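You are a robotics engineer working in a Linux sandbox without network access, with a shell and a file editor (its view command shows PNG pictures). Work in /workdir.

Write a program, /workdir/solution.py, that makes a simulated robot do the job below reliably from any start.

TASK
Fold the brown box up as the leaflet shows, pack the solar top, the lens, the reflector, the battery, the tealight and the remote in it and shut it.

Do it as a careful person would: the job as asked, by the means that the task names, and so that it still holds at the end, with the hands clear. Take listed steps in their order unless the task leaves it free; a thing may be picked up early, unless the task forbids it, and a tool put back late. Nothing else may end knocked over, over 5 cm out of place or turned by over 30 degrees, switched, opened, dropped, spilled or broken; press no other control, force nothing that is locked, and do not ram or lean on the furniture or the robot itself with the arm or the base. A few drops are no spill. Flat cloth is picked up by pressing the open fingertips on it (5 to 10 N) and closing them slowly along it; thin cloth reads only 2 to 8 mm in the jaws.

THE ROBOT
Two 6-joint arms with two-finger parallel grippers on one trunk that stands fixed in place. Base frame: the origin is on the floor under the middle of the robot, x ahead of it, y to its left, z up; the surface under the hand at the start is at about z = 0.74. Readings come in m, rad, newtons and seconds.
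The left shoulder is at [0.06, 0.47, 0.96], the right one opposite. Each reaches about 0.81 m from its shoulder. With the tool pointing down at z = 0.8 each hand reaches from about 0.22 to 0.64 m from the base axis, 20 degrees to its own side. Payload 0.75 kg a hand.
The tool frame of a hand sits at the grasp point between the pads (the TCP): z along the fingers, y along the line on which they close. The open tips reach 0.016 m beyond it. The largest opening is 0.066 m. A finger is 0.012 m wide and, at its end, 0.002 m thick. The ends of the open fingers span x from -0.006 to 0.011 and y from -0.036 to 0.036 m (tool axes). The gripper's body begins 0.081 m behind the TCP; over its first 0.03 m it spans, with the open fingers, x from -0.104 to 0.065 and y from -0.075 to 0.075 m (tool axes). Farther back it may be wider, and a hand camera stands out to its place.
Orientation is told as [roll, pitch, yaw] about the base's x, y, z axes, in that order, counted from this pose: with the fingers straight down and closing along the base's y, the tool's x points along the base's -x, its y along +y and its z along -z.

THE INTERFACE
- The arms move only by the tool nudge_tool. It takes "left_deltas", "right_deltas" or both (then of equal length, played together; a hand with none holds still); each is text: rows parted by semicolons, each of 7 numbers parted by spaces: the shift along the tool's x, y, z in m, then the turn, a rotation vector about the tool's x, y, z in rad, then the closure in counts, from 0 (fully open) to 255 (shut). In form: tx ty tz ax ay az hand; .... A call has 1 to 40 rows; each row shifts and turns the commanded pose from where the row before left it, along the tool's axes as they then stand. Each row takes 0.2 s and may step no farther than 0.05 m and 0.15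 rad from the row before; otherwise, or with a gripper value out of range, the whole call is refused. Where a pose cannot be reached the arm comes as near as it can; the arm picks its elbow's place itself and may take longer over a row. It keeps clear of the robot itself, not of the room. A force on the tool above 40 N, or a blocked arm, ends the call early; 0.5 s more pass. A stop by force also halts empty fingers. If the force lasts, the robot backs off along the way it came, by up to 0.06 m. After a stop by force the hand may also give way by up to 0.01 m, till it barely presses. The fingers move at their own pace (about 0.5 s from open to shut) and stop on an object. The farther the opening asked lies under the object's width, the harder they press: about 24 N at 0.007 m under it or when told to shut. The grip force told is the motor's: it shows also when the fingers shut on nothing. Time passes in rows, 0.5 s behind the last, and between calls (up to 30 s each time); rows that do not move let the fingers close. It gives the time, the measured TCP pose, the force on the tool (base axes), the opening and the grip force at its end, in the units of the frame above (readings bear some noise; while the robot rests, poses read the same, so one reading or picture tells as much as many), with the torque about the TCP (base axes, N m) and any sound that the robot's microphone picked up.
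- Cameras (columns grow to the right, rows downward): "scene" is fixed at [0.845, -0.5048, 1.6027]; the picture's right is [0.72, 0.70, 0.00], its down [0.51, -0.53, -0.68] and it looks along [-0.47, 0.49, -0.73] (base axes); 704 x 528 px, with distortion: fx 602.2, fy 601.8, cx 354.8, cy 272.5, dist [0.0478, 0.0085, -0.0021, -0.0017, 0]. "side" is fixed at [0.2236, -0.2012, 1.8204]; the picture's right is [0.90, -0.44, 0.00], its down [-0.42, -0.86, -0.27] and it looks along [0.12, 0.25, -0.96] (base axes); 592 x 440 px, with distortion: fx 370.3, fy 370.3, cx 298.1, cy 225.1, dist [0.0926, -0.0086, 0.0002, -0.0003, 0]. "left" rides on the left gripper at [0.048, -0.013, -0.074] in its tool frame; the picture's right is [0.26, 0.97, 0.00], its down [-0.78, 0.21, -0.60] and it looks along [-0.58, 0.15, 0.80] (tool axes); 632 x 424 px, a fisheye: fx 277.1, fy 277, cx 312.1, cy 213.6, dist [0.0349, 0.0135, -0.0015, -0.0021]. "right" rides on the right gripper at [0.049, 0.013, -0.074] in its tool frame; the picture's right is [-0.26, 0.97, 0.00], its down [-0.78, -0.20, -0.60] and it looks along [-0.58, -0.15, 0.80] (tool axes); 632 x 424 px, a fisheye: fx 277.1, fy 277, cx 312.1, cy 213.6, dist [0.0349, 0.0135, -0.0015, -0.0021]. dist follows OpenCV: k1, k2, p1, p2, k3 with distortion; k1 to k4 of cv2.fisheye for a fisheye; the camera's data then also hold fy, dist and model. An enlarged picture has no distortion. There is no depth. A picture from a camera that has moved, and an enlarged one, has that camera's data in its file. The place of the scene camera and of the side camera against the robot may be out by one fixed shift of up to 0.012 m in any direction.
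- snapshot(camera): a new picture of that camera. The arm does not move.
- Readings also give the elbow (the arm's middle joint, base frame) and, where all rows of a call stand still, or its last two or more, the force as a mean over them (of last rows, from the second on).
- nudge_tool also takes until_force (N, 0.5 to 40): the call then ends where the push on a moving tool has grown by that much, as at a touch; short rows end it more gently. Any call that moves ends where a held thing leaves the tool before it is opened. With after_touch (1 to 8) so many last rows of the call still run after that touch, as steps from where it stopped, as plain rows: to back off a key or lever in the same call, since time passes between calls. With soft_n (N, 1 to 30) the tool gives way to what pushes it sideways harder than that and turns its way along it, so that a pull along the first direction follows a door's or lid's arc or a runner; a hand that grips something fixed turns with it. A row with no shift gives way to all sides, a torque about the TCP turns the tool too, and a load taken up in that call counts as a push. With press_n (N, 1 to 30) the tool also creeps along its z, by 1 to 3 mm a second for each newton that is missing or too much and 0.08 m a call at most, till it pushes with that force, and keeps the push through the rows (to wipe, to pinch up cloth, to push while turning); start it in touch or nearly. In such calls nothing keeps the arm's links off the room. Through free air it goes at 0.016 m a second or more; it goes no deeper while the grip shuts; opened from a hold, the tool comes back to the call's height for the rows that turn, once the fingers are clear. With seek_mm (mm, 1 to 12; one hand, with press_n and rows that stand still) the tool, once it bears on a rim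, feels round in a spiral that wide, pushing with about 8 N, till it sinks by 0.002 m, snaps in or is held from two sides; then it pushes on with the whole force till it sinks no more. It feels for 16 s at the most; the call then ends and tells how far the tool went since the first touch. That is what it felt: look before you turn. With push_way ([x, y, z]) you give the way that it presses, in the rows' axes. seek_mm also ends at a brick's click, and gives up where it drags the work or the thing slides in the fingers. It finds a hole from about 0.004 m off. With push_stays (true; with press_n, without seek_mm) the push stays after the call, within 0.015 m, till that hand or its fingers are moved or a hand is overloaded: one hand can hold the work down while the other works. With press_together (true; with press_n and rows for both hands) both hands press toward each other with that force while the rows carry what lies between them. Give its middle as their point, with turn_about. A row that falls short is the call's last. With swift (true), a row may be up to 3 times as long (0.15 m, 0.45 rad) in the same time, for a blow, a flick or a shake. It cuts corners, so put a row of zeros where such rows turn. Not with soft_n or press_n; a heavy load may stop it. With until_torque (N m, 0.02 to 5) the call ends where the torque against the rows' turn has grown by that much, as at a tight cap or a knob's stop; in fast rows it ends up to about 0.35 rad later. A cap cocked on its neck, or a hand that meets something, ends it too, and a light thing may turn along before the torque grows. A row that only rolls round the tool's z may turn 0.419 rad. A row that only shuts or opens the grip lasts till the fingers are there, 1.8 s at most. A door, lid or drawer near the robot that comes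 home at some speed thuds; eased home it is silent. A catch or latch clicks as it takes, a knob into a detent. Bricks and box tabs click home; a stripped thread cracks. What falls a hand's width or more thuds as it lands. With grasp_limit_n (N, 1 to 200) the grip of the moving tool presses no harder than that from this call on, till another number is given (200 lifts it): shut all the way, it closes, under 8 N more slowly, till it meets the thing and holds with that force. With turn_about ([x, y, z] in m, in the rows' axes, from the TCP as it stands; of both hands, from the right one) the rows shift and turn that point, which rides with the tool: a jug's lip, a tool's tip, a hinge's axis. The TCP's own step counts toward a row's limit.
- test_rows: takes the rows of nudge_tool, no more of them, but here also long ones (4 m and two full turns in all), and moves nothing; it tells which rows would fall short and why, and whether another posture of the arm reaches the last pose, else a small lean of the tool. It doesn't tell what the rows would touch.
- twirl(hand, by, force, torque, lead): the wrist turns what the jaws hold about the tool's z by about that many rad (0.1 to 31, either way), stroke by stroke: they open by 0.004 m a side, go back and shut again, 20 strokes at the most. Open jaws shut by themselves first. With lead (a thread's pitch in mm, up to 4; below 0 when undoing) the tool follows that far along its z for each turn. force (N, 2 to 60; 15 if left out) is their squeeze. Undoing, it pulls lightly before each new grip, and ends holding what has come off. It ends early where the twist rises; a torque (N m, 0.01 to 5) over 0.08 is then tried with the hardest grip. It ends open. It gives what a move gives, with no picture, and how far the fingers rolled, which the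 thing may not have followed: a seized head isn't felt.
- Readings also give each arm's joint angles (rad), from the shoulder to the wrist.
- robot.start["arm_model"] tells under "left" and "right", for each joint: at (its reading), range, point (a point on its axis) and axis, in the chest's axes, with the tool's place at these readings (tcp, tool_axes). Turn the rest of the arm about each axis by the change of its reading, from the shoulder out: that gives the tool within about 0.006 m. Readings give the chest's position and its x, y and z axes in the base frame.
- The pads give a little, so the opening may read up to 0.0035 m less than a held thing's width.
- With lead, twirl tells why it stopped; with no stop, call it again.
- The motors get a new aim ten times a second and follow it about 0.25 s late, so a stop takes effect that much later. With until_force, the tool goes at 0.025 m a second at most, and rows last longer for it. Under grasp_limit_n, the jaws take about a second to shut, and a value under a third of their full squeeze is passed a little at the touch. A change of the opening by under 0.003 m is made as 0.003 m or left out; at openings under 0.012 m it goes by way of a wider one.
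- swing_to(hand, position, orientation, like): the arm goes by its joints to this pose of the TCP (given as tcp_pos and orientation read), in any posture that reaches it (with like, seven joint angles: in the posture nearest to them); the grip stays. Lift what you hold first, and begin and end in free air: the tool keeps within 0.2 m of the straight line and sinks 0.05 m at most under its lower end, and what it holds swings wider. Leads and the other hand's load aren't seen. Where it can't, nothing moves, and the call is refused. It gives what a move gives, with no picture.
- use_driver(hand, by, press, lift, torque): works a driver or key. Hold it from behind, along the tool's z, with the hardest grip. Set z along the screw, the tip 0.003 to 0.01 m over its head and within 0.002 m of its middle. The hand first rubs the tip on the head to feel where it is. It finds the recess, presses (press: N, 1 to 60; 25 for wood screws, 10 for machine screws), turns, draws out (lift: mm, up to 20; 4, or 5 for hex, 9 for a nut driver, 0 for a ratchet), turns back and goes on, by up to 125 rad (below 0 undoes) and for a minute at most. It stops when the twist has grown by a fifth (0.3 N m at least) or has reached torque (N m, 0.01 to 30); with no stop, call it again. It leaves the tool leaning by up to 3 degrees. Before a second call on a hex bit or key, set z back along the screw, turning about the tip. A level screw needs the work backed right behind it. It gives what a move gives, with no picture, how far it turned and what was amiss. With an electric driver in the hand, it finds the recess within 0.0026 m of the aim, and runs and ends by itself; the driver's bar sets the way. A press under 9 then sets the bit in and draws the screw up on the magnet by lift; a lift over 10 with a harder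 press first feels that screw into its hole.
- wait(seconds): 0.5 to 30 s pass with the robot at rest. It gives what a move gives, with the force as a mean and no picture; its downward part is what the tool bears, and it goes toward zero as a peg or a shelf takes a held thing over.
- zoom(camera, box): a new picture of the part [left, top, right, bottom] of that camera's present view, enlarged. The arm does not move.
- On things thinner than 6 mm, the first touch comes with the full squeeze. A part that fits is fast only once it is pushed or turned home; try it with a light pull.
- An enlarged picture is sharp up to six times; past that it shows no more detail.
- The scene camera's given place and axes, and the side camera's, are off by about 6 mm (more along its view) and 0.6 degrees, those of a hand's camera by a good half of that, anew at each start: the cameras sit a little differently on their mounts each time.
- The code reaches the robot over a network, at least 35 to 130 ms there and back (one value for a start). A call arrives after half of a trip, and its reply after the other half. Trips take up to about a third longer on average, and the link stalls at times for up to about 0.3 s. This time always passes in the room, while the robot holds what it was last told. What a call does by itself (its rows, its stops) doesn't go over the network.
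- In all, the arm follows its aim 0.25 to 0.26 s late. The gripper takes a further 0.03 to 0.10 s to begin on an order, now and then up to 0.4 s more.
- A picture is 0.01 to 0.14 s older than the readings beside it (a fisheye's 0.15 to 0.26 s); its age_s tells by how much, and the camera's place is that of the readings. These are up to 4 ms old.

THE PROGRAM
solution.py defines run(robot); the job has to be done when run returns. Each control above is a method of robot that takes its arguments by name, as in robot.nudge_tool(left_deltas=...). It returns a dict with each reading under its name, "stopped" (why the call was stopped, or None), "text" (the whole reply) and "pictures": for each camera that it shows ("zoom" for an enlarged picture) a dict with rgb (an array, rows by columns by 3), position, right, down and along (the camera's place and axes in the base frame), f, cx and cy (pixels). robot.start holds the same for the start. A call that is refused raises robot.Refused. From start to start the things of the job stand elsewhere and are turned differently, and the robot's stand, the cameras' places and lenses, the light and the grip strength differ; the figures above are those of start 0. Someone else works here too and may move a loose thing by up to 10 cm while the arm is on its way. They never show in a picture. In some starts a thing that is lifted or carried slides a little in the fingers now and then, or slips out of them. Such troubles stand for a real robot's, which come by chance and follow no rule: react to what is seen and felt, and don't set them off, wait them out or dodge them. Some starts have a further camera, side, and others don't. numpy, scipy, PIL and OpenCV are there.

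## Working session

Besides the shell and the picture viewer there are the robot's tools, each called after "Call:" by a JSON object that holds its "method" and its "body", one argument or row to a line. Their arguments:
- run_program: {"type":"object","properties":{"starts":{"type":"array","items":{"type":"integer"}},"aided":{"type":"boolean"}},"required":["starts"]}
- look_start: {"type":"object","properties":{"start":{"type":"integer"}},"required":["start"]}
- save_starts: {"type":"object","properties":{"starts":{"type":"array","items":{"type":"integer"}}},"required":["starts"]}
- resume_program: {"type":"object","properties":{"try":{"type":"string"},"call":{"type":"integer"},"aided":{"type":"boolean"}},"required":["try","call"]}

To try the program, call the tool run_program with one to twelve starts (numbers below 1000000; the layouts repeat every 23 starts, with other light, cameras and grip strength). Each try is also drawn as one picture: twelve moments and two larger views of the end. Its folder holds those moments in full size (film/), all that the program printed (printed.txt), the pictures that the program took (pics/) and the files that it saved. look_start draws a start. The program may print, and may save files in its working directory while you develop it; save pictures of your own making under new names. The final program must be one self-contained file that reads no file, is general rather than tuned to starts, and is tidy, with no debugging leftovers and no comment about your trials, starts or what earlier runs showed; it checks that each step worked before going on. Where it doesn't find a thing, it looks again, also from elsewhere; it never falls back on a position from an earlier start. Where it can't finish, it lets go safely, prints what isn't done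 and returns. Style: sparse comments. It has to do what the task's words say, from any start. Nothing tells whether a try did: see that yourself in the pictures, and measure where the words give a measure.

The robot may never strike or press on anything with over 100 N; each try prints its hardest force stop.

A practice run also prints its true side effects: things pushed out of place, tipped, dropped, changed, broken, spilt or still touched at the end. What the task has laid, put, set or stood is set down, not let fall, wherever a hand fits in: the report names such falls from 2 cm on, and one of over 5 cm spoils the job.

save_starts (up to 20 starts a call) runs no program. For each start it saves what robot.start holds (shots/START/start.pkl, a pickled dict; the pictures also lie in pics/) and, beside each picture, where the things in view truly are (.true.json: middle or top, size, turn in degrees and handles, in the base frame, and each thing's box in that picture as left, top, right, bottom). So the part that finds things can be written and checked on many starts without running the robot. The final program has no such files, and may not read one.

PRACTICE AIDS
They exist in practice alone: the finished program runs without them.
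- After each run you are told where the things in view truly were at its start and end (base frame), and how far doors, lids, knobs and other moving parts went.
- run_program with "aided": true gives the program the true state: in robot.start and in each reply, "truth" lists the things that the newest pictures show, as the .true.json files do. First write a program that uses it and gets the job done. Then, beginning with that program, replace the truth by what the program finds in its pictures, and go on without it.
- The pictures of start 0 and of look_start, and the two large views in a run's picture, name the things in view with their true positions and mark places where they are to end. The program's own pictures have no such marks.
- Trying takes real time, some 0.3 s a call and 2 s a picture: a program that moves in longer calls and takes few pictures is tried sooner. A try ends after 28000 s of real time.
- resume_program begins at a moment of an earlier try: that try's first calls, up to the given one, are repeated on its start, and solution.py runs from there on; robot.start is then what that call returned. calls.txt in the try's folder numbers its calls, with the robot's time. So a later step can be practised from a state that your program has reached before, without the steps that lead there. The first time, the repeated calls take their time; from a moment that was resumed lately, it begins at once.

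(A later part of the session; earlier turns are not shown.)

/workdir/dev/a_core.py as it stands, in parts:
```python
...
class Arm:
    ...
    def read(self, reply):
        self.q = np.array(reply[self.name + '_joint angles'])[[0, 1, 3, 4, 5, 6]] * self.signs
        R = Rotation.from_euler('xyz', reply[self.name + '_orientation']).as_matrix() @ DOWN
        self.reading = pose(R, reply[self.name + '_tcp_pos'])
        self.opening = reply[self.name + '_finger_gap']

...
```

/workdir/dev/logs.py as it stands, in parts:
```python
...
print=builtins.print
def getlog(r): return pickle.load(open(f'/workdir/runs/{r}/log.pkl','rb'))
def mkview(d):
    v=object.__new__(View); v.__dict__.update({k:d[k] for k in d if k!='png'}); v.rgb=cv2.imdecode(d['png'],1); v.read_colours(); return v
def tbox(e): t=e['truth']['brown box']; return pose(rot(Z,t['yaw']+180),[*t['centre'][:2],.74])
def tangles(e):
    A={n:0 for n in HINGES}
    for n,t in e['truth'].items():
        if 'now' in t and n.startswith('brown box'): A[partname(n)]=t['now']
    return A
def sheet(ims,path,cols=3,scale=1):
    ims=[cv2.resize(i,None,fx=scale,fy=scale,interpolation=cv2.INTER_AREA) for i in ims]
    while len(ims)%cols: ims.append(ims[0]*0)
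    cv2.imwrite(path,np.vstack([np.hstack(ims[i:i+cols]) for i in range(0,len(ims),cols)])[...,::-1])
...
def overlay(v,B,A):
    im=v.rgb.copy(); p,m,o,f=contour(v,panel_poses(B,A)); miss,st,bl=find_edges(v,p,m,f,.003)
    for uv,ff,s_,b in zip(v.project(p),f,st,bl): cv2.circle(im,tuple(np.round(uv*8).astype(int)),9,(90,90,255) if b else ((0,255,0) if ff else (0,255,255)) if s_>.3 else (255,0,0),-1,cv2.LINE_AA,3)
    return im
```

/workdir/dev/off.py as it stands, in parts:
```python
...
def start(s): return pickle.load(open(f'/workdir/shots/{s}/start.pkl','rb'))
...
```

```bash
cd /workdir/dev; cat a_wtrack.py a_pack.py b_job.py
```

```text
ENDS = {-1: 'near', 1: 'far'}


class Panel:
    """A flat part of the box. Its corners and its crease (a point on it and the way out from it) are told on the flat blank."""

    def __init__(self, parent, crease, out, corners):
        self.parent, self.pivot, self.axis = parent, np.array([*crease, CARD / 2]), np.cross(out, Z)
        a = np.array([[x, y, CARD / 2] for x, y in corners])
        b = np.roll(a, -1, 0)
        lengths = np.linalg.norm(b - a, axis=1)
        self.outward = np.cross(b - a, Z) / lengths[:, None] * np.sign(np.cross(a, b)[:, 2].sum())
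        self.bounds = (self.outward * a).sum(1)
        marks = [(i, (k + .5) / n) for i, n in enumerate((lengths / .007).astype(int)) for k in range(n)]
        self.rim = np.array([a[i] + t * (b[i] - a[i]) for i, t in marks])
        self.rim_outward = self.outward[[i for i, _ in marks]]


def box_panels():
    def strip(x0, y0, x1, y1):
        return [(x0, y0), (x1, y1), (-x1, y1), (-x0, y0)]

    panels = {'base': Panel(None, (0, 0), X, strip(.1015, -.1065, .1015, .1065)),
              'front wall': Panel('base', (0, .1065), Y, strip(.101, .1065, .101, .1575)),
              'wall top': Panel('front wall', (0, .1575), Y, strip(.098, .1575, .098, .1645)),
              'inner wall': Panel('wall top', (0, .1645), Y, strip(.098, .1645, .0945, .2135)),
              'back wall': Panel('base', (0, -.1065), -Y, strip(.101, -.1065, .101, -.158)),
              'lid': Panel('back wall', (0, -.158), -Y, strip(.097, -.158, .097, -.3605)),
              'flap': Panel('lid', (0, -.3605), -Y, strip(.091, -.3605, .08, -.403))}
    side = [(.1015, -.103), (.1515, -.103), (.1515, .103), (.1015, .103)]
    ear = [(.1045, .103), (.15, .103), (.15, .141), (.14, .161), (.1045, .161)]
    wing = [(.098, -.164), (.113, -.1715), (.122, -.182), (.139, -.21), (.139, -.337), (.098, -.353)]
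    for sx, end in ENDS.items():
        panels[f'{end} side'] = Panel('base', (sx * .1015, 0), sx * X, np.multiply(side, [sx, 1]))
        panels[f'{end} wing'] = Panel('lid', (sx * .098, 0), sx * X, np.multiply(wing, [sx, 1]))
        for sy, wall in (1, 'front'), (-1, 'back'):
            panels[f'{end} {wall} ear'] = Panel(f'{end} side', (0, sy * .103), sy * Y, np.multiply(ear, [sx, sy]))
    return panels


PANELS = box_panels()


def lineage(name):
    return [name, *lineage(PANELS[name].parent)] if name else []


def panel_poses(B, angles):
    poses = {None: B}
    for name, panel in PANELS.items():
        poses[name] = poses[panel.parent] @ turn(panel.axis, angles.get(name, 0), panel.pivot)
    return [poses[name] for name in PANELS]


def first_hit(poses, eye, points, owners):
    """For rays from the eye to points: the share of the way at which each meets a panel other than its owner, and which."""
    shares = np.full((len(poses), len(points)), np.inf)
    for i, (T, panel) in enumerate(zip(poses, PANELS.values())):
        start, ways = (eye - T[:3, 3]) @ T[:3, :3], (points - eye) @ T[:3, :3]
        share = (CARD / 2 - start[2]) / ways[:, 2]
        hit = np.all((start + share[:, None] * ways) @ panel.outward.T < panel.bounds + .0005, 1) & (owners != i)
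        shares[i, hit] = share[hit]
    return shares.min(0), shares.argmin(0)


def contour(view, poses, hidden=()):
    """The box's edges in view: points, the way out across each, its panel, and whether the table lies behind it."""
    eye, parts = view.T[:3, 3], []
    for i, (T, (name, panel)) in enumerate(zip(poses, PANELS.items())):
        if not set(hidden) & set(lineage(name)):
            rim, outward, up = apply(T, panel.rim), panel.rim_outward @ T[:3, :3].T, T[:3, 2]
            up = up * np.sign((eye - T[:3, 3]) @ up)
            across = np.cross(np.cross(up, outward), rim - eye)
            across *= np.sign((across * outward).sum(1))[:, None] / np.linalg.norm(across, axis=1)[:, None]
            cut = (across @ up < 0)[:, None] * (CUT_FLAT if up[2] > .7 else CUT_UP)
            parts.append((rim + CARD * (.5 - cut) * up, across, np.full(len(rim), i)))
    points, across, owners = map(np.concatenate, zip(*parts))
    seen = first_hit(poses, eye, points, owners)[0] > .985
    share, behind = first_hit(poses, eye, points + .004 * across, owners)
    normals = np.array([T[:3, 2] for T in poses])
    free = np.isinf(share)
    distinct = (share > 1.03) & (abs((normals[owners] * normals[behind]).sum(1)) < .85)
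    keep = seen & (free | distinct) & view.inside(view.project(points), 8)
    return points[keep], across[keep], owners[keep], free[keep]


CUT_FLAT, CUT_UP = .3, .7


def find_edges(view, points, across, free, span):
    """How far out from each point the nearest fitting edge lies, its strength up to 1, and whether a finger hides the place."""
    s = np.arange(-span - .002, span + .00201, .0005)
    uv = view.project(points)
    line = uv[:, None] + s[None, :, None] * (view.project(points + .001 * across) - uv)[:, None] / .001
    brown, light, card = sample(view.brown, line), sample(view.light, line), sample(view.card, line)
    inner, outer = np.s_[:, 2:-6], np.s_[:, 6:-2]
    drop = (brown[inner] - brown[outer]) / .2 * np.clip(-2 * card[:, 8:], 0, 1)
    step = abs(light[inner] - light[outer]) / (light[inner] + light[outer]) / .15 * np.clip(2 * card[:, 8:], 0, 1)
    strength = np.where(free[:, None], drop, step) * np.clip(2 * card[:, :-8], 0, 1)
    s = s[4:-4]
    weights = strength ** 2 * (abs(s - s[(strength * (1 - .5 * (s / span) ** 2)).argmax(1)][:, None]) < .0016) * (strength > 0) + 1e-9
    blind = (sample(view.dark, line).max(1) > .5)
    return weights @ s / weights.sum(1), np.minimum(strength.max(1), 1), blind


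def agreement(views, B, angles):
    """How well the pictures show the edges that the box would have."""
    poses, total = panel_poses(B, angles), 0
    for view in views:
        points, across, _, free = contour(view, poses)
        _, strength, blind = find_edges(view, points, across, free, .002)
        astray = sample(view.card, view.project(points - .004 * across)) < -.5
        total += ((strength - .35 - astray) * ~blind).sum()
    return total


def search_box(views, B, angles, hidden, reach, turns, step=.015):
    """The place near B at which card lies inside the box's outline and table outside it."""
    shifts = np.arange(-reach, reach + 1e-6, step)
    shifts = np.stack(np.meshgrid(shifts, shifts, [0]), -1).reshape(-1, 1, 3)
    scores = np.zeros((len(turns), len(shifts)))
    for view in views:
        points, across, _, free = contour(view, panel_poses(B, angles), hidden)
        points, across = points[free][::2], across[free][::2]
        card = cv2.GaussianBlur(view.card, (0, 0), 2)
        for i, degrees in enumerate(turns):
            for side in -1, 1:
                uv = view.project(apply(turn(Z, degrees, B[:3, 3]), points + side * .8 * step * across) + shifts)
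                scores[i] -= side * (sample(card, uv) * view.inside(uv)).sum(1)
    i, k = np.unravel_index(scores.argmax(), scores.shape)
    return shift(shifts[k, 0]) @ turn(Z, turns[i], B[:3, 3]) @ B


def fit_box(views, B, angles, hidden=(), spans=(.016, .012, .008, .005, .003, .003)):
    """Refines the box's place, its creases' angles and the cameras' poses. Also gives the share of its outline that was found."""
    names, angles = list(PANELS), dict(angles)
    moved_by = np.array([[crease in lineage(name) for crease in names[1:]] for name in names])
    spread = np.r_[.05, .05, .3, [.05] * (len(names) - 1), np.tile([.0012] * 3 + [.004] * 3, len(views))]
    total, first = np.zeros(len(spread)), [view.T for view in views]
    for span in spans:
        poses, rows, misses, weights, found = panel_poses(B, angles), [], [], [], []
        for k, view in enumerate(views):
            points, across, owners, free = contour(view, poses, hidden)
            miss, strength, blind = find_edges(view, points, across, free, span)

            def turning(axis, about):
                return (np.cross(axis, points - about) * across).sum(1)

            creases = [turning(T[:3, :3] @ panel.axis, apply(T, panel.pivot)) for T, panel in zip(poses, PANELS.values())][1:]
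            cameras = np.zeros((len(points), 6 * len(views)))
            cameras[:, 6 * k:6 * k + 6] = -np.c_[across, np.cross(points - view.T[:3, 3], across)]
            rows.append(np.c_[across[:, :2], turning(Z, B[:3, 3]), np.transpose(creases) * moved_by[owners], cameras])
            misses.append(miss)
            weights.append(np.where(strength > .3, strength, 0) * np.where(free, 1, .4))
            found.append(((strength > .3) & (abs(miss) < .002))[free & ~blind])
        J, miss, weight, step = np.vstack(rows), np.concatenate(misses), np.concatenate(weights), 0 * total
        noise = max(span / 4, .001)
        for _ in range(4):
            weighted = J.T * weight / (noise ** 2 + (miss - J @ step) ** 2)
            step = np.linalg.solve(weighted @ J + np.diag(spread ** -2), weighted @ miss - total / spread ** 2)
        total += step
        B = shift(*step[:2], 0) @ turn(Z, np.degrees(step[2]), B[:3, 3]) @ B
        angles = {name: angles[name] + np.degrees(change) for name, change in zip(names[1:], step[3:])}
        for view, T, error in zip(views, first, total[len(names) + 2:].reshape(-1, 6)):
            view.T = shift(T[:3, 3]) @ from_vector(error) @ pose(T[:3, :3])
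    found = np.concatenate(found)
    return B, angles, found.sum() / max(len(found), 60)


ITEMS = {'solar top': ((.052, .052, .020), (.04, -.058)), 'lens': ((.051, .051, .022), (-.04, -.058)),
         'reflector': ((.044, .044, .025), (.04, -.002)), 'battery': ((.052, .034, .017), (-.04, .003)),
         'tealight': ((.038, .038, .026), (-.04, .058)), 'remote': ((.058, .034, .016), (.04, .056))}


def grasps(arm, name, P, Q):
    """Poses that take the item at P and set it down at Q (frames under the item, x along it), the plainest first."""
    length, width, height = ITEMS[name][0]
    found = []
    for lean in 5, 15, 22, 30, 38:
        held = tool_at(rot(Y, lean) @ rot(Z, 180) @ DOWN, [0, 0, max(.4 * height, .004 + .005 * np.sin(np.radians(lean)))])
        for spin in range(0, 360, 180 if length > width else 15):
            take, put = P @ turn(Z, spin) @ held, Q @ held
            joints = [arm.solve(shift(0, 0, z) @ T) for T in (take, put) for z in (-.01, .07)]
            if all(q is not None and q[1] < 1.1 for q in joints):
                found.append((lean + 10 * np.abs(joints[0] - joints[2])[3:].max(), take, put))
    return [grasp[1:] for grasp in sorted(found, key=lambda grasp: grasp[0])]


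def pack(rig, arm, name, P, B):
    (length, width, height), slot = ITEMS[name]
    take, put = grasps(arm, name, P, B @ pose(rot(Z, 90), (*slot, CARD)))[0]
    up = shift(0, 0, .075)
    rig.travel({arm: (take @ shift(0, 0, -.08), OPEN)})
    glance(rig, arm, name)  # note(
    rig.move({arm: [(take @ shift(0, 0, -.03), min(OPEN, width + .02))]}, step=.02)
    rig.settle([arm], .002)
    rig.move({arm: [take]}, step=.01)
    rig.settle([arm], .002)
    glance(rig, arm, name)  # note(
    rig.move({arm: [(take, 0), take, take]})
    rig.move({arm: [up @ take, up @ put]}, step=.02)
    rig.move({arm: [shift(0, 0, .03) @ put]}, step=.015)
    rig.settle([arm], .002)
    glance(rig, arm, name)  # note(
    rig.move({arm: [put, arm.pushing(put, -2 * Z)]}, step=.008)
    held = arm.opening
    rig.move({arm: [(put, held + .01), put, put, up @ put]}, step=.015)
    t = rig.robot.truth[name]; print(name, 1000*held, 1000*apply(inv(truebox(rig)), t['centre']), t['tilt'])  # note(


def viewpoint(arm, target, distance=.23, height=.2):
    """A pose from which the hand's camera looks over its fingertips at the target."""
    towards = unit((target - arm.shoulder) * [1, 1, 0])
    return pose(facing(-Z, np.cross(Z, towards)), target - distance * towards + height * Z)


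class Job:
    def __init__(self, robot):
        self.rig = Rig(robot)

    def place(self, x, y):
        return shift(x, y, self.B[2, 3])

    def survey(self):
        rig = self.rig
        rig.travel({arm: (viewpoint(arm, apply(self.B, [0, y, 0])), OPEN) for arm, y in zip(rig.arms, (.02, -.14))})
        views = [rig.look('left'), rig.look('right', 0)]
        aided_survey(self, views)

    def until(self, what, done, act, tries=3):
        for attempt in range(tries):
            if done():
                return
            tag(self, what, attempt)  # note(
            act()
            self.survey()
        if not done():
            raise Trouble(what)

    def at(self, G, distance, degrees):
        v = to_vector(inv(G) @ self.B)
        return np.linalg.norm(v[:2]) < distance and abs(np.degrees(v[5])) < degrees

    def fold_sides(self):
        rig, angles, G = self.rig, self.angles, self.place(.395, -.09)
        self.until('placing the blank', lambda: self.at(G, .008, 3), lambda: drag(rig, self.B, G), 6)
        for sx in ENDS:
            self.until(f'creasing the {ENDS[sx]} side', lambda: angles[f'{ENDS[sx]} side'] > 6,
                       lambda: crease_side(rig, self.B, sx, angles[f'{ENDS[-sx]} side'] < 6))
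        for sx in 1, -1:
            side = f'{ENDS[sx]} side'
            self.until(f'folding the {side} up', lambda: angles[side] > 80, lambda: fold_side(rig, self.B, sx, angles[side], 162))

    def fold_ears(self):
        for sy, end in (1, 'front'), (-1, 'back'):
            def left():
                ears = {sx: self.angles[f'{ENDS[sx]} {end} ear'] for sx in ENDS}
                return {sx: angle for sx, angle in ears.items() if angle < 70}
            self.until(f'folding the {end} ears in', lambda: not left(), lambda: fold_ears(self.rig, self.B, sy, left(), 158))

    def fold_front(self):
        rig, angles = self.rig, self.angles
        self.until('creasing the front wall', lambda: angles['front wall'] > 4, lambda: crease_front(rig, self.B))
        self.until('folding the front wall', lambda: angles['front wall'] > 80, lambda: roll_front(rig, self.B), 1)
        self.until('seating the tabs', lambda: rig.clicks >= 2 and angles['wall top'] > 82, lambda: seat_front(rig, self.B))

    def carry(self, x, y):
        G = self.place(x, y)
        self.until('moving the box', lambda: self.at(G, .012, 4), lambda: carry(self.rig, self.B, G))

    def pack(self):
        self.carry(.39, .02)
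        for name in ITEMS:
            tag(self, name, 0)  # note(
            self.rig.travel({self.rig.left: (viewpoint(self.rig.left, np.array([.46, .27, self.B[2, 3]]), .17), OPEN)})
            glance(self.rig, self.rig.left, 'items')  # note(
            pack(self.rig, self.rig.left, name, trueitem(self.rig, name), truebox(self.rig))
        self.survey()

    def fold_lid(self):
        rig, angles = self.rig, self.angles
        self.carry(.398, .18)
        for sx in 1, -1:
            wing = f'{ENDS[sx]} wing'
            self.until(f'creasing the {wing}', lambda: angles[wing] > 12, lambda: raise_wing(rig, self.B, sx))
            self.until(f'folding the {wing} in', lambda: angles[wing] > 92, lambda: fold_wing(rig, self.B, sx, angles[wing], 174))
        self.until('folding the flap in', lambda: angles['flap'] > 50, lambda: fold_flap(rig, self.B, angles['flap'], 106))

    def shut(self):
        def act():
            raise_lid(self.rig, self.B)
            shut_lid(self.rig, self.B)
        self.until('shutting the lid', lambda: self.angles['lid'] > 84, act, 1)
```

```bash
cd /workdir/dev; cat x_dev.py x30.py logs.py off.py mk.sh; cat dry.py dry2.py
```

```text
import pickle, os
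np.set_printoptions(linewidth=200, suppress=True, precision=1)
class Spy:
    def __init__(s, robot, n=0): s.r=robot; s.n=n; s.start=robot.start; s.Refused=robot.Refused; s.truth={}; s.note(robot.start)
    def note(s, r):
        for t in r.get('truth',[]) or []: s.truth[t['name']]=t
        s.fresh={t['name'] for t in r.get('truth',[]) or []}; s.last=r
    def __getattr__(s, k):
        def f(**kw):
            r=getattr(s.r,k)(**kw); s.n+=1; s.note(r); return r
        return f
def short(n): return n[10:].replace('right','N').replace('left','F').replace(' ','').replace('front','f').replace('back','b')
def ang(g): return ' '.join(f"{short(n)}={t['now']:.1f}" for n,t in g.robot.truth.items() if 'now' in t and abs(t['now'])>.5 and n in g.robot.fresh)
def truebox(g):
    t=g.robot.truth['brown box']; return pose(rot(Z,t['yaw']+180),[*t['centre'][:2],.74])
def tell(g,tag,*arms):
    B=inv(truebox(g)); t=g.robot.truth['brown box']; s=tag
    for a in arms:
        s+=f" {a.name[0]} tip {1000*apply(B,a.tip())} off {1000*(a.tip()-apply(a.goal,fingertip()))} F {np.round(g.robot.last[a.name+'_ft_force'])} gap {1000*a.opening:.0f}"
    print(s,'|',ang(g),'| box',t['centre'],t['yaw'],t['tilt'])
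def save(g,name):
    r=g.robot; g.robot=None; pickle.dump((g,r.n),open(name+'.pkl','wb')); g.robot=r; print('saved',name,'call',r.n)
class U(pickle.Unpickler):
    def find_class(s,m,n): return globals()[n] if n in globals() and isinstance(globals()[n],type) else super().find_class(m,n)
def load(robot,path):
    d,n=pickle.load(open('/workdir/runs/'+path+'.pkl','rb'))
    def mk(o):
        if isinstance(o,dict) and '__cls' in o:
            if id(o) not in seen:
                x=seen[id(o)]=object.__new__(globals()[o['__cls']]); x.__dict__.update({k:mk(v) for k,v in o.items() if k!='__cls'})
            return seen[id(o)]
        if isinstance(o,(list,tuple)): return type(o)(mk(v) for v in o)
        if isinstance(o,dict): return {k:mk(v) for k,v in o.items()}
        return o
    seen={}; g=mk(d); g.robot=Spy(robot,n); return g
def save(g,name):
    seen={}
    def un(o):
        if isinstance(o,Spy): return None
        if type(o).__name__ in globals() and isinstance(o,globals()[type(o).__name__]) and hasattr(o,'__dict__'):
            if id(o) not in seen:
                x=seen[id(o)]={'__cls':type(o).__name__}; x.update({k:un(v) for k,v in o.__dict__.items()})
            return seen[id(o)]
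        if isinstance(o,(list,tuple)): return type(o)(un(v) for v in o)
        if isinstance(o,dict): return {k:un(v) for k,v in o.items()}
        return o
    pickle.dump((un(g),g.robot.n),open(name+'.pkl','wb')); print('saved',name,'call',g.robot.n)
def aided_calibration(g):
    B=truebox(g)
    g.swing(g.right,pose(DOWN,[.3,-.45,1.0]))
    for arm,sg in ((g.left,1),(g.right,-1)):
        S=[]
        for yaw,lean,side,p in ((60,25,0,(.36,.1,.9)),(90,45,0,(.40,.02,.84)),(0,30,10,(.3,.05,.88)),(-30,20,-10,(.3,0,.92)),(120,35,20,(.5,.1,.87)),(160,30,10,(.5,.12,.92)),(90,10,-15,(.4,.12,.85)),(45,10,20,(.38,.08,.86))):
            R=rot(X,-sg*lean)@rot(Y,-side)@rot(Z,-sg*yaw)@DOWN
            T=pose(R,np.array(p)*[1,sg,1]+[0,-.1*(sg<0),0])
            if S: g.move({arm:[T]})
            else: g.swing(arm,T)
            v=g.look(arm.name); C,H,n=sight_blank(v,inv(B)@v.T)
            e=to_vector(inv(v.T)@B@C)
            if n>40: S.append((v.q,B@C,whitener(H))); r=calibrate(arm,S)
            print(arm.name,n,1000*e,round((r**2).sum()))
        g.move({arm:[pose(DOWN,[.3,sg*.4,1.0])]})
        print(1000*arm.offsets,1000*to_vector(inv(arm.first_eye)@arm.eye))
def state(g): b=g.robot.truth['brown box']; return f"{ang(g)} box {b['centre'][:2]} {b['yaw']}"+(f" tilt {b['tilt']}" if b['tilt'] else '')
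ARMLOG=[]
_read=Arm.read
def _logread(s,r):
    _read(s,r)
    if hasattr(s,'sent'): ARMLOG.append((s.name,s.sent,s.q,s.reading,r[s.name+'_ft_force'],r[s.name+'_ft_torque'],s.way))
Arm.read=_logread
def savelog(): pickle.dump(ARMLOG,open('armlog.pkl','wb'))
import re
def note(g,text,only=''):
    b=g.robot.truth['brown box']
    print(text,*[w for w in ang(g).split() if re.search(only,w) and abs(float(w.split('=')[1]))>1],b['centre'][:2],b['yaw'],*(['tilt',b['tilt']] if b['tilt'] else []))
SEEN=set()
_call=Rig.call
def _hear(g,c,**k):
    r=_call(g,c,**k)
    for l in r.get('text','').split('\n'):
        if re.search('sound|click|thud|heard',l,re.I): print('HEARD',l[:150])
        elif l.strip() and not re.match(r'(left|right)_|clock|chest',l):
            key=re.sub(r'[-\d.]+','#',l)
            if key not in SEEN or re.search('short|clear|near',l): SEEN.add(key); print('TEXT',g.robot.n,c,l[:260])
    return r
Rig.call=_hear
def trueitem(g,n):
    t=g.robot.truth[n]; return pose(rot(Z,t['yaw']),[*t['centre'][:2],.74])
def where(g,*names):
    B=inv(truebox(g)); print(*[f"{n} {1000*apply(B,g.robot.truth['brown box '+n]['centre'])} {g.robot.truth['brown box '+n]['now']}" for n in names if 'brown box '+n in g.robot.fresh])

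PARTS={'right':'near','left':'far','lid wing':'wing','lid flap':'flap'}
def partname(n):
    n=n[10:]
    for a,b in PARTS.items(): n=n.replace(a,b)
    return n
HINGES=[f'{e} {p}' for e in ('near','far') for p in ('side','front ear','back ear','wing')]+['front wall','wall top','inner wall','back wall','lid','flap']
LOG=[]; TAG=['']; LOUD=[]
def record(g,views,what):
    LOG.append(dict(tag=TAG[0],what=what,n=g.robot.n,truth=dict(g.robot.truth),fresh=set(g.robot.fresh),
        views=[dict(name=v.name,png=cv2.imencode('.png',v.rgb)[1],T=v.T,q=v.q,tool=v.arm.now,gap=v.arm.opening,focal=v.focal,centre=v.centre,dist=v.dist,model=v.model) for v in views]))
def glance(g,arm,what): record(g,[g.look(arm.name)],what)
def aided_survey(job,views):
    g=job.rig; record(g,views,'survey'); job.B=truebox(g); old=dict(job.angles)
    for n,t in g.robot.truth.items():
        if 'now' in t and n.startswith('brown box'): job.angles[partname(n)]=t['now']
    b=g.robot.truth['brown box']
    print('  ->',*[f'{n}={a:.0f}' for n,a in job.angles.items() if abs(a-old[n])>2],b['centre'][:2],round((b['yaw']+360)%360-180),file=OUT)
import sys,io
OUT=io.StringIO()
def tag(job,what,attempt):
    TAG[0]=what; print('##',what,attempt,'call',job.rig.robot.n); print(what,attempt or '',end='',file=OUT); save(job,f'c{job.rig.robot.n}',job.rig)
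def save(o,name,g=None):
    seen={}; g=g or o
    def un(o):
        if isinstance(o,Spy): return None
        if type(o).__name__ in globals() and isinstance(o,globals()[type(o).__name__]) and hasattr(o,'__dict__') and not isinstance(o,np.ndarray):
            if id(o) not in seen:
                x=seen[id(o)]={'__cls':type(o).__name__}; x.update({k:un(v) for k,v in o.__dict__.items()})
            return seen[id(o)]
        if isinstance(o,(list,tuple)): return type(o)(un(v) for v in o)
        if isinstance(o,dict): return {k:un(v) for k,v in o.items()}
        return o
    pickle.dump((un(o),g.robot.n),open(name+'.pkl','wb'))
def loadjob(robot,path):
    job=load(robot,path); job.rig.robot=job.robot; del job.robot; return job
_note=Spy.note
def _jump(s,r):
    for t in r.get('truth',[]) or []:
        o=s.truth.get(t['name'])
        if o and t['name'] in getattr(s,'fresh',()) and (t['name'] in ITEMS or t['name']=='brown box'):
            d=np.linalg.norm(np.subtract(o['centre'],t['centre'])[:2]); near=min(np.linalg.norm(np.subtract(r.get(h+'_tcp_pos',[0,0,0]),t['centre'])) for h in ('left','right'))
            if d>.015 and not re.search('moving|placing',TAG[0]) and (near>.05): print('JUMP',t['name'],s.n,o['centre'],t['centre'],round(near,3),file=OUT)
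    _note(s,r)
Spy.note=_jump
def finish(short=True):
    pickle.dump(LOG,open('log.pkl','wb')); open('out.txt','w').write(OUT.getvalue())
import builtins
VERBOSE=io.StringIO()
def print(*a,file=None,**k):
    builtins.print(*a,file=VERBOSE,**k)
    if file is not None: builtins.print(*a,file=file,**k)
def guarded(f):
    import traceback
    try: f(); end='DONE'
    except Exception as e: print(traceback.format_exc()); end=f'FAILED {TAG[0]}: {e!r}'
    finish(); open('verbose.txt','w').write(VERBOSE.getvalue()); builtins.print(end)
def run(robot):
    def f():
        job=Job(Spy(robot)); g=job.rig; job.angles={n:0 for n in HINGES}
        look=Rig.look
        def logged(g,*a,**k):
            v=look(g,*a,**k); record(g,[v],'cal'); return v
        Rig.look=logged; aided_calibration(g); Rig.look=look
        job.B=truebox(g); job.survey()
        job.fold_sides(); job.fold_ears(); job.fold_front(); job.pack(); job.fold_lid(); job.shut()
    guarded(f)
exec(open('/workdir/dev/off.py').read())
print=builtins.print
def getlog(r): return pickle.load(open(f'/workdir/runs/{r}/log.pkl','rb'))
def mkview(d):
    v=object.__new__(View); v.__dict__.update({k:d[k] for k in d if k!='png'}); v.rgb=cv2.imdecode(d['png'],1); v.read_colours(); return v
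def tbox(e): t=e['truth']['brown box']; return pose(rot(Z,t['yaw']+180),[*t['centre'][:2],.74])
def tangles(e):
    A={n:0 for n in HINGES}
    for n,t in e['truth'].items():
        if 'now' in t and n.startswith('brown box'): A[partname(n)]=t['now']
    return A
def sheet(ims,path,cols=3,scale=1):
    ims=[cv2.resize(i,None,fx=scale,fy=scale,interpolation=cv2.INTER_AREA) for i in ims]
    while len(ims)%cols: ims.append(ims[0]*0)
    cv2.imwrite(path,np.vstack([np.hstack(ims[i:i+cols]) for i in range(0,len(ims),cols)])[...,::-1])
RUNS=['050_start0','051_start0','052_start14','052_start17','052_start20','053_start8','053_start14','053_start15','053_start17','053_start20']

def overlay(v,B,A):
    im=v.rgb.copy(); p,m,o,f=contour(v,panel_poses(B,A)); miss,st,bl=find_edges(v,p,m,f,.003)
    for uv,ff,s_,b in zip(v.project(p),f,st,bl): cv2.circle(im,tuple(np.round(uv*8).astype(int)),9,(90,90,255) if b else ((0,255,0) if ff else (0,255,255)) if s_>.3 else (255,0,0),-1,cv2.LINE_AA,3)
    return im
import glob
src=''.join(open(f).read() for f in sorted(glob.glob('/workdir/dev/[ab]_*.py')))+open('/workdir/dev/x_dev.py').read()
exec(src)
np.set_printoptions(precision=3)
def start(s): return pickle.load(open(f'/workdir/shots/{s}/start.pkl','rb'))
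class Fake:
    def __init__(s,n): s.start=start(n); s.Refused=Exception
def dist(arm,T): return np.linalg.norm(T[:3,3]-HAND*T[:3,2]-arm.shoulder)
#!/bin/bash
cd /workdir/dev; cat a_*.py b_*.py x_dev.py "$@" > ../solution.py; python3 -c "import ast;ast.parse(open('../solution.py').read())"
"""dry.py START [dx dy dyaw] : whole job with ideal arms; reports small margins"""
import sys,io,contextlib,json
exec(open("/workdir/dev/off.py").read())
from scipy.spatial import cKDTree
def boxpts(lo,hi,h=.012):
    ax=[np.linspace(a,b,max(2,int((b-a)/h)+1)) for a,b in zip(lo,hi)]
    P=np.stack(np.meshgrid(*ax),-1).reshape(-1,3)
    return P[np.any(np.isclose(P,lo)|np.isclose(P,hi),1)]
def hand(arm,gap):
    s=-1 if arm.name=='left' else 1
    body=[boxpts((-.02,-.076,-.1),(.02,.076,-.072)),boxpts((-.034,-.04,-.19),(.034,.04,-.095)),boxpts((.039,s*.013-.014,-.097),(.065,s*.013+.014,-.074)),boxpts((-.104,-.026,-.14),(-.03,.026,-.085))]
    f=[]
    for t in np.linspace(.12,1.3,10):
        u=min(t,1); z=.016-.065*t
        for sg in (1,-1):
            for x in np.linspace(.001-.028*u,.011+.018*u,4):
                for y in (gap/2+.008*u,gap/2+.002+.025*u): f.append((x,sg*y,z))
    return np.vstack(body),np.array(f)
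ROWS=[]; real={}; MODE=['']
op=Arm.pushing
def pushing(s,T,F,point=fingertip()):
    A=op(s,T,F,point); real[s.name,tuple(np.round(A[:3,3],5))]=T; return A
Arm.pushing=pushing
def check(g,travel):
    pts={}; row={}
    for a in g.arms:
        T=real.get((a.name,tuple(np.round(a.goal[:3,3],5))),a.goal); q=a.solve(T,a.aim); a.q=a.aim if q is None else q; a.opening=a.gap
        b,f=hand(a,a.gap); b=apply(T,b); f=apply(T,f); P=np.vstack([b,f]); pts[a]=P
        n=a.name[0]
        row[n+'.reach']=.603-dist(a,a.goal),.02; row[n+'.joint']=min((a.aim-JOINT_LOW).min(),(JOINT_HIGH-a.aim).min()),.12; row[n+'.q4']=a.aim[4],.2
        row[n+'.bodyz']=b[:,2].min()-.74,.015; low=P[P[:,2]<.85]
        if travel and a in travel: row[n+'.travelz']=P[:,2].min()-.74,.068
        if len(low): row[n+'.xmin']=low[:,0].min(),.2
        P=P[P[:,1]<.16]
        if len(P): row[n+'.leaflet']=(.60+.6*(P[:,2]-.74)-P[:,0]).min(),.03
    for a,o in (g.arms,g.arms[::-1]):
        q=a.aim+a.offsets; rise=UPPER_BEND-q[1]; e=a.shoulder+UPPER_ARM*np.array([np.cos(rise)*np.cos(q[0]),np.cos(rise)*np.sin(q[0]),np.sin(rise)])
        T=a.goal; L=np.linspace(T[:3,3]-HAND*T[:3,2],e,31)
        row[('travel' if travel else '')+a.name[0]+'.fore']=cKDTree(pts[o]).query(L)[0].min()-.035,.045
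    row['travelhands' if travel else 'hands']=cKDTree(pts[g.left]).query(pts[g.right])[0].min(),.025
    ROWS.append(row)
def play(g,plan,**k):
    travel=sys._getframe(1).f_code.co_name=='travel'; n=max(map(len,plan.values()))
    for i in range(n):
        for a,rows in plan.items(): a.aim,a.gap=rows[i]
        if travel or i==n-1: check(g,travel and list(plan))
    g.robot.n+=1+n//40; return True
Rig.play=play
Rig.call=lambda g,c,**k: {'stopped':None}
Rig.look=lambda *a,**k: None
Rig.settle=lambda *a,**k: None
def swing(g,arm,T): arm.q=arm.aim=arm.reach(T)
Rig.swing=swing
def report():
    keys=sorted({k for r in ROWS for k in r}); bad=[]
    for k in keys:
        v=min(r[k] for r in ROWS if k in r)
        if v[0]<v[1]: bad.append(f'{k}={v[0]:.3f}')
    if bad: builtins.print(' ',TAG[0],*bad)
    ROWS.clear()
def tag(job,what,a): report(); TAG[0]=what
def note(*a): pass
def glance(*a): pass
S=int(sys.argv[1]); TR={}
for f in glob.glob(f'/workdir/shots/{S}/pics/*.true.json'):
    for t in json.load(open(f))['things']: TR[t['name']]=t
OFF=pose(rot(Z,float(sys.argv[4])),[float(sys.argv[2]),float(sys.argv[3]),0]) if len(sys.argv)>2 else np.eye(4)
def truebox(g): return JOB.B
def trueitem(g,n): t=TR.get(n,{'centre':[.4,.3],'yaw':0}); return pose(rot(Z,t['yaw']),[*t['centre'][:2],.74])
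def aided_survey(job,views):
    w=TAG[0]; A=job.angles
    m=re.match(r'(creasing|folding) the (.*?)( up| in)?$',w)
    if m:
        for n in A:
            if n==m[2] or (m[2].endswith('ears') and n.endswith(m[2][:-1])): A[n]=13 if m[1]=='creasing' else 95
    if 'tabs' in w: job.rig.clicks=2; A['wall top']=90
    if 'shut' in w: A['lid']=90
oc,od=carry,drag
def carry(g,B,G): oc(g,B,G); JOB.B=G@OFF
def drag(g,B,G): od(g,B,G); JOB.B=G@OFF
Job.at=lambda s,G,d,a: np.allclose(s.B,G@OFF)
JOB=Job(Spy(Fake(S))); g=JOB.rig; JOB.angles={n:0 for n in HINGES}; g.robot.truth={n:{'centre':[0,0,0],'tilt':0} for n in ITEMS}
t=TR['brown box']; JOB.B=pose(rot(Z,t['yaw']+180),[*t['centre'][:2],.74])
for a,s in zip(g.arms,(1,-1)): g.swing(a,pose(DOWN,[.3,s*.4,1.0]))
try: JOB.survey(); JOB.fold_sides(); JOB.fold_ears(); JOB.fold_front(); JOB.pack(); JOB.fold_lid(); JOB.shut()
finally: report(); builtins.print(g.robot.n,'calls')
src0=open('/workdir/dev/dry.py').read()
import sys; sys.argv=[sys.argv[0],'14']
exec(src0[:src0.index('try: JOB.survey()')])
def trial(name,B,f):
    JOB.B=B; TAG[0]=''; JOB.survey(); ROWS.clear(); QS.clear()
    try: f(B); JOB.survey()
    except Trouble as e: builtins.print(name,'TROUBLE',e); ROWS.clear(); return
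    TAG[0]=name; report()
QS=[]
def at(x,y,a=0): return pose(rot(Z,a),[x,y,.74])
```

```bash
cd /workdir/dev; cat > /tmp/v1.py <<'E'
exec(open('/workdir/dev/logs.py').read())
L=getlog('053_start15')
S=[e for e in L if e['what']=='survey']
print([e['tag'] for e in S])
ims=[]
for i in (1,7,len(S)-2):
    e=S[i]; ims+=[overlay(mkview(d),tbox(e),tangles(e)) for d in e['views']]
sheet(ims,'/tmp/a.png',2,1)
for s in range(23):
    r=start(s); print(s,np.round(r['left_joint angles'],1),np.round(r['right_joint angles'],1),np.round(r['left_tcp_pos'],2),np.round(r['right_tcp_pos'],2),list(r['pictures']))
E
python3 /tmp/v1.py
```

```text
['', 'placing the blank', 'placing the blank', 'creasing the near side', 'creasing the far side', 'folding the far side up', 'folding the near side up', 'folding the front ears in', 'folding the back ears in', 'creasing the front wall', 'folding the front wall', 'seating the tabs', 'moving the box', 'remote', 'moving the box', 'creasing the far wing', 'folding the far wing in', 'folding the far wing in', 'folding the far wing in']
0 [ 0.6 -0.   0.   1.8  0.   1.4  0.6] [1.1 0.6 0.  0.9 0.  1.7 1.1] [0.34 0.28 1.01] [ 0.29 -0.    0.99] ['scene', 'right', 'left', 'side']
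1 [ 0.5 -0.1  0.   1.8 -0.   1.4  0.5] [1.1 0.6 0.  0.7 0.  1.9 1.1] [0.35 0.33 1.02] [ 0.29 -0.02  1.06] ['scene', 'right', 'left', 'side']
2 [0.1 0.  0.  1.8 0.  1.3 0.1] [1.1 0.6 0.  0.9 0.  1.7 1.1] [0.41 0.42 0.98] [ 0.29 -0.01  1.  ] ['scene', 'right', 'left', 'side']
3 [ 0.4 -0.1  0.   1.8  0.   1.4  0.4] [1.1 0.6 0.  0.7 0.  1.9 1.1] [0.37 0.35 1.02] [ 0.29 -0.02  1.06] ['scene', 'right', 'left', 'side']
4 [ 0.5 -0.   0.   1.9  0.   1.3  0.5] [1.  0.7 0.  0.7 0.  1.7 1. ] [0.35 0.3  0.99] [ 0.35 -0.02  0.99] ['scene', 'right', 'left', 'side']
5 [0.3 0.2 0.  1.7 0.  1.3 0.3] [1.1 0.7 0.  0.5 0.  1.9 1.1] [0.44 0.35 0.97] [0.29 0.   1.04] ['scene', 'right', 'left', 'side']
6 [ 0.4  0.   0.   1.6 -0.   1.6  0.4] [1.1 0.8 0.  0.5 0.  1.9 1.1] [0.4  0.34 1.06] [0.29 0.01 1.04] ['scene', 'right', 'left', 'side']
7 [0.4 0.1 0.  1.7 0.  1.4 0.4] [1.1 0.8 0.  0.4 0.  2.  1.1] [0.39 0.31 0.99] [0.29 0.01 1.04] ['scene', 'right', 'left', 'side']
8 [ 0.3 -0.4  0.   2.   0.   1.6  0.3] [1.2 0.8 0.  0.7 0.  1.7 1.1] [0.28 0.39 1.06] [0.29 0.04 0.94] ['scene', 'right', 'left', 'side']
9 [ 0.2 -0.2  0.   1.7 -0.   1.6  0.2] [1.1 0.7 0.  1.  0.  1.5 1.1] [0.35 0.4  1.07] [0.29 0.01 0.94] ['scene', 'right', 'left', 'side']
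10 [ 0.4 -0.3  0.   2.  -0.   1.4  0.4] [1.1 0.6 0.  1.  0.  1.5 1.1] [0.31 0.35 1.02] [0.29 0.   0.94] ['scene', 'right', 'left', 'side']
11 [ 0.3 -0.1  0.   1.6  0.   1.6  0.3] [1.1 0.8 0.  0.3 0.  2.1 1.1] [0.37 0.37 1.07] [ 0.29 -0.    1.06] ['scene', 'right', 'left', 'side']
12 [0.3 0.1 0.  1.6 0.  1.4 0.3] [1.1 0.5 0.  0.8 0.  1.8 1.1] [0.42 0.36 1.01] [ 0.29 -0.03  1.05] ['scene', 'right', 'left', 'side']
13 [ 0.4 -0.3  0.   2.   0.   1.5  0.4] [1.1 0.8 0.  0.6 0.  1.8 1.1] [0.3  0.38 1.05] [0.29 0.03 0.98] ['scene', 'right', 'left', 'side']
14 [ 0.4 -0.2  0.   1.9  0.   1.5  0.4] [1.1 0.7 0.  0.9 0.  1.6 1.1] [0.32 0.36 1.04] [0.29 0.02 0.94] ['scene', 'right', 'left', 'side']
15 [ 0.4 -0.3  0.   1.8  0.   1.6  0.4] [1.  0.7 0.  0.8 0.  1.7 1. ] [0.32 0.37 1.06] [ 0.35 -0.03  0.99] ['scene', 'right', 'left', 'side']
16 [-0.  -0.3  0.   2.   0.   1.4 -0. ] [1.2 0.9 0.  0.4 0.  1.8 1.2] [0.32 0.48 1.02] [0.28 0.05 0.94] ['scene', 'right', 'left', 'side']
17 [ 0.  -0.1  0.   1.9  0.   1.4  0. ] [1.1 0.7 0.  0.9 0.  1.6 1.1] [0.37 0.47 1.02] [0.29 0.02 0.94] ['scene', 'right', 'left', 'side']
18 [ 0.3 -0.1  0.   1.7  0.   1.6  0.3] [1.  0.7 0.  0.8 0.  1.7 1. ] [0.37 0.39 1.06] [ 0.35 -0.03  1.  ] ['scene', 'right', 'left', 'side']
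19 [-0.  -0.2  0.   2.   0.   1.4 -0. ] [1.1 0.7 0.  0.9 0.  1.6 1.1] [0.35 0.47 1.01] [0.29 0.01 0.94] ['scene', 'right', 'left', 'side']
20 [ 0.2 -0.1  0.   1.8 -0.   1.4  0.2] [1.1 0.6 0.  1.  0.  1.5 1.1] [0.39 0.41 1.  ] [0.29 0.   0.94] ['scene', 'right', 'left', 'side']
21 [ 0.4 -0.   0.   1.8  0.   1.4  0.4] [1.1 0.6 0.  1.1 0.  1.5 1.1] [0.37 0.33 1.01] [ 0.29 -0.01  0.94] ['scene', 'right', 'left', 'side']
22 [ 0.5 -0.3  0.   2.   0.   1.5  0.5] [1.1 0.7 0.  0.7 0.  1.7 1.1] [0.3  0.35 1.04] [0.29 0.02 0.98] ['scene', 'right', 'left', 'side']
```

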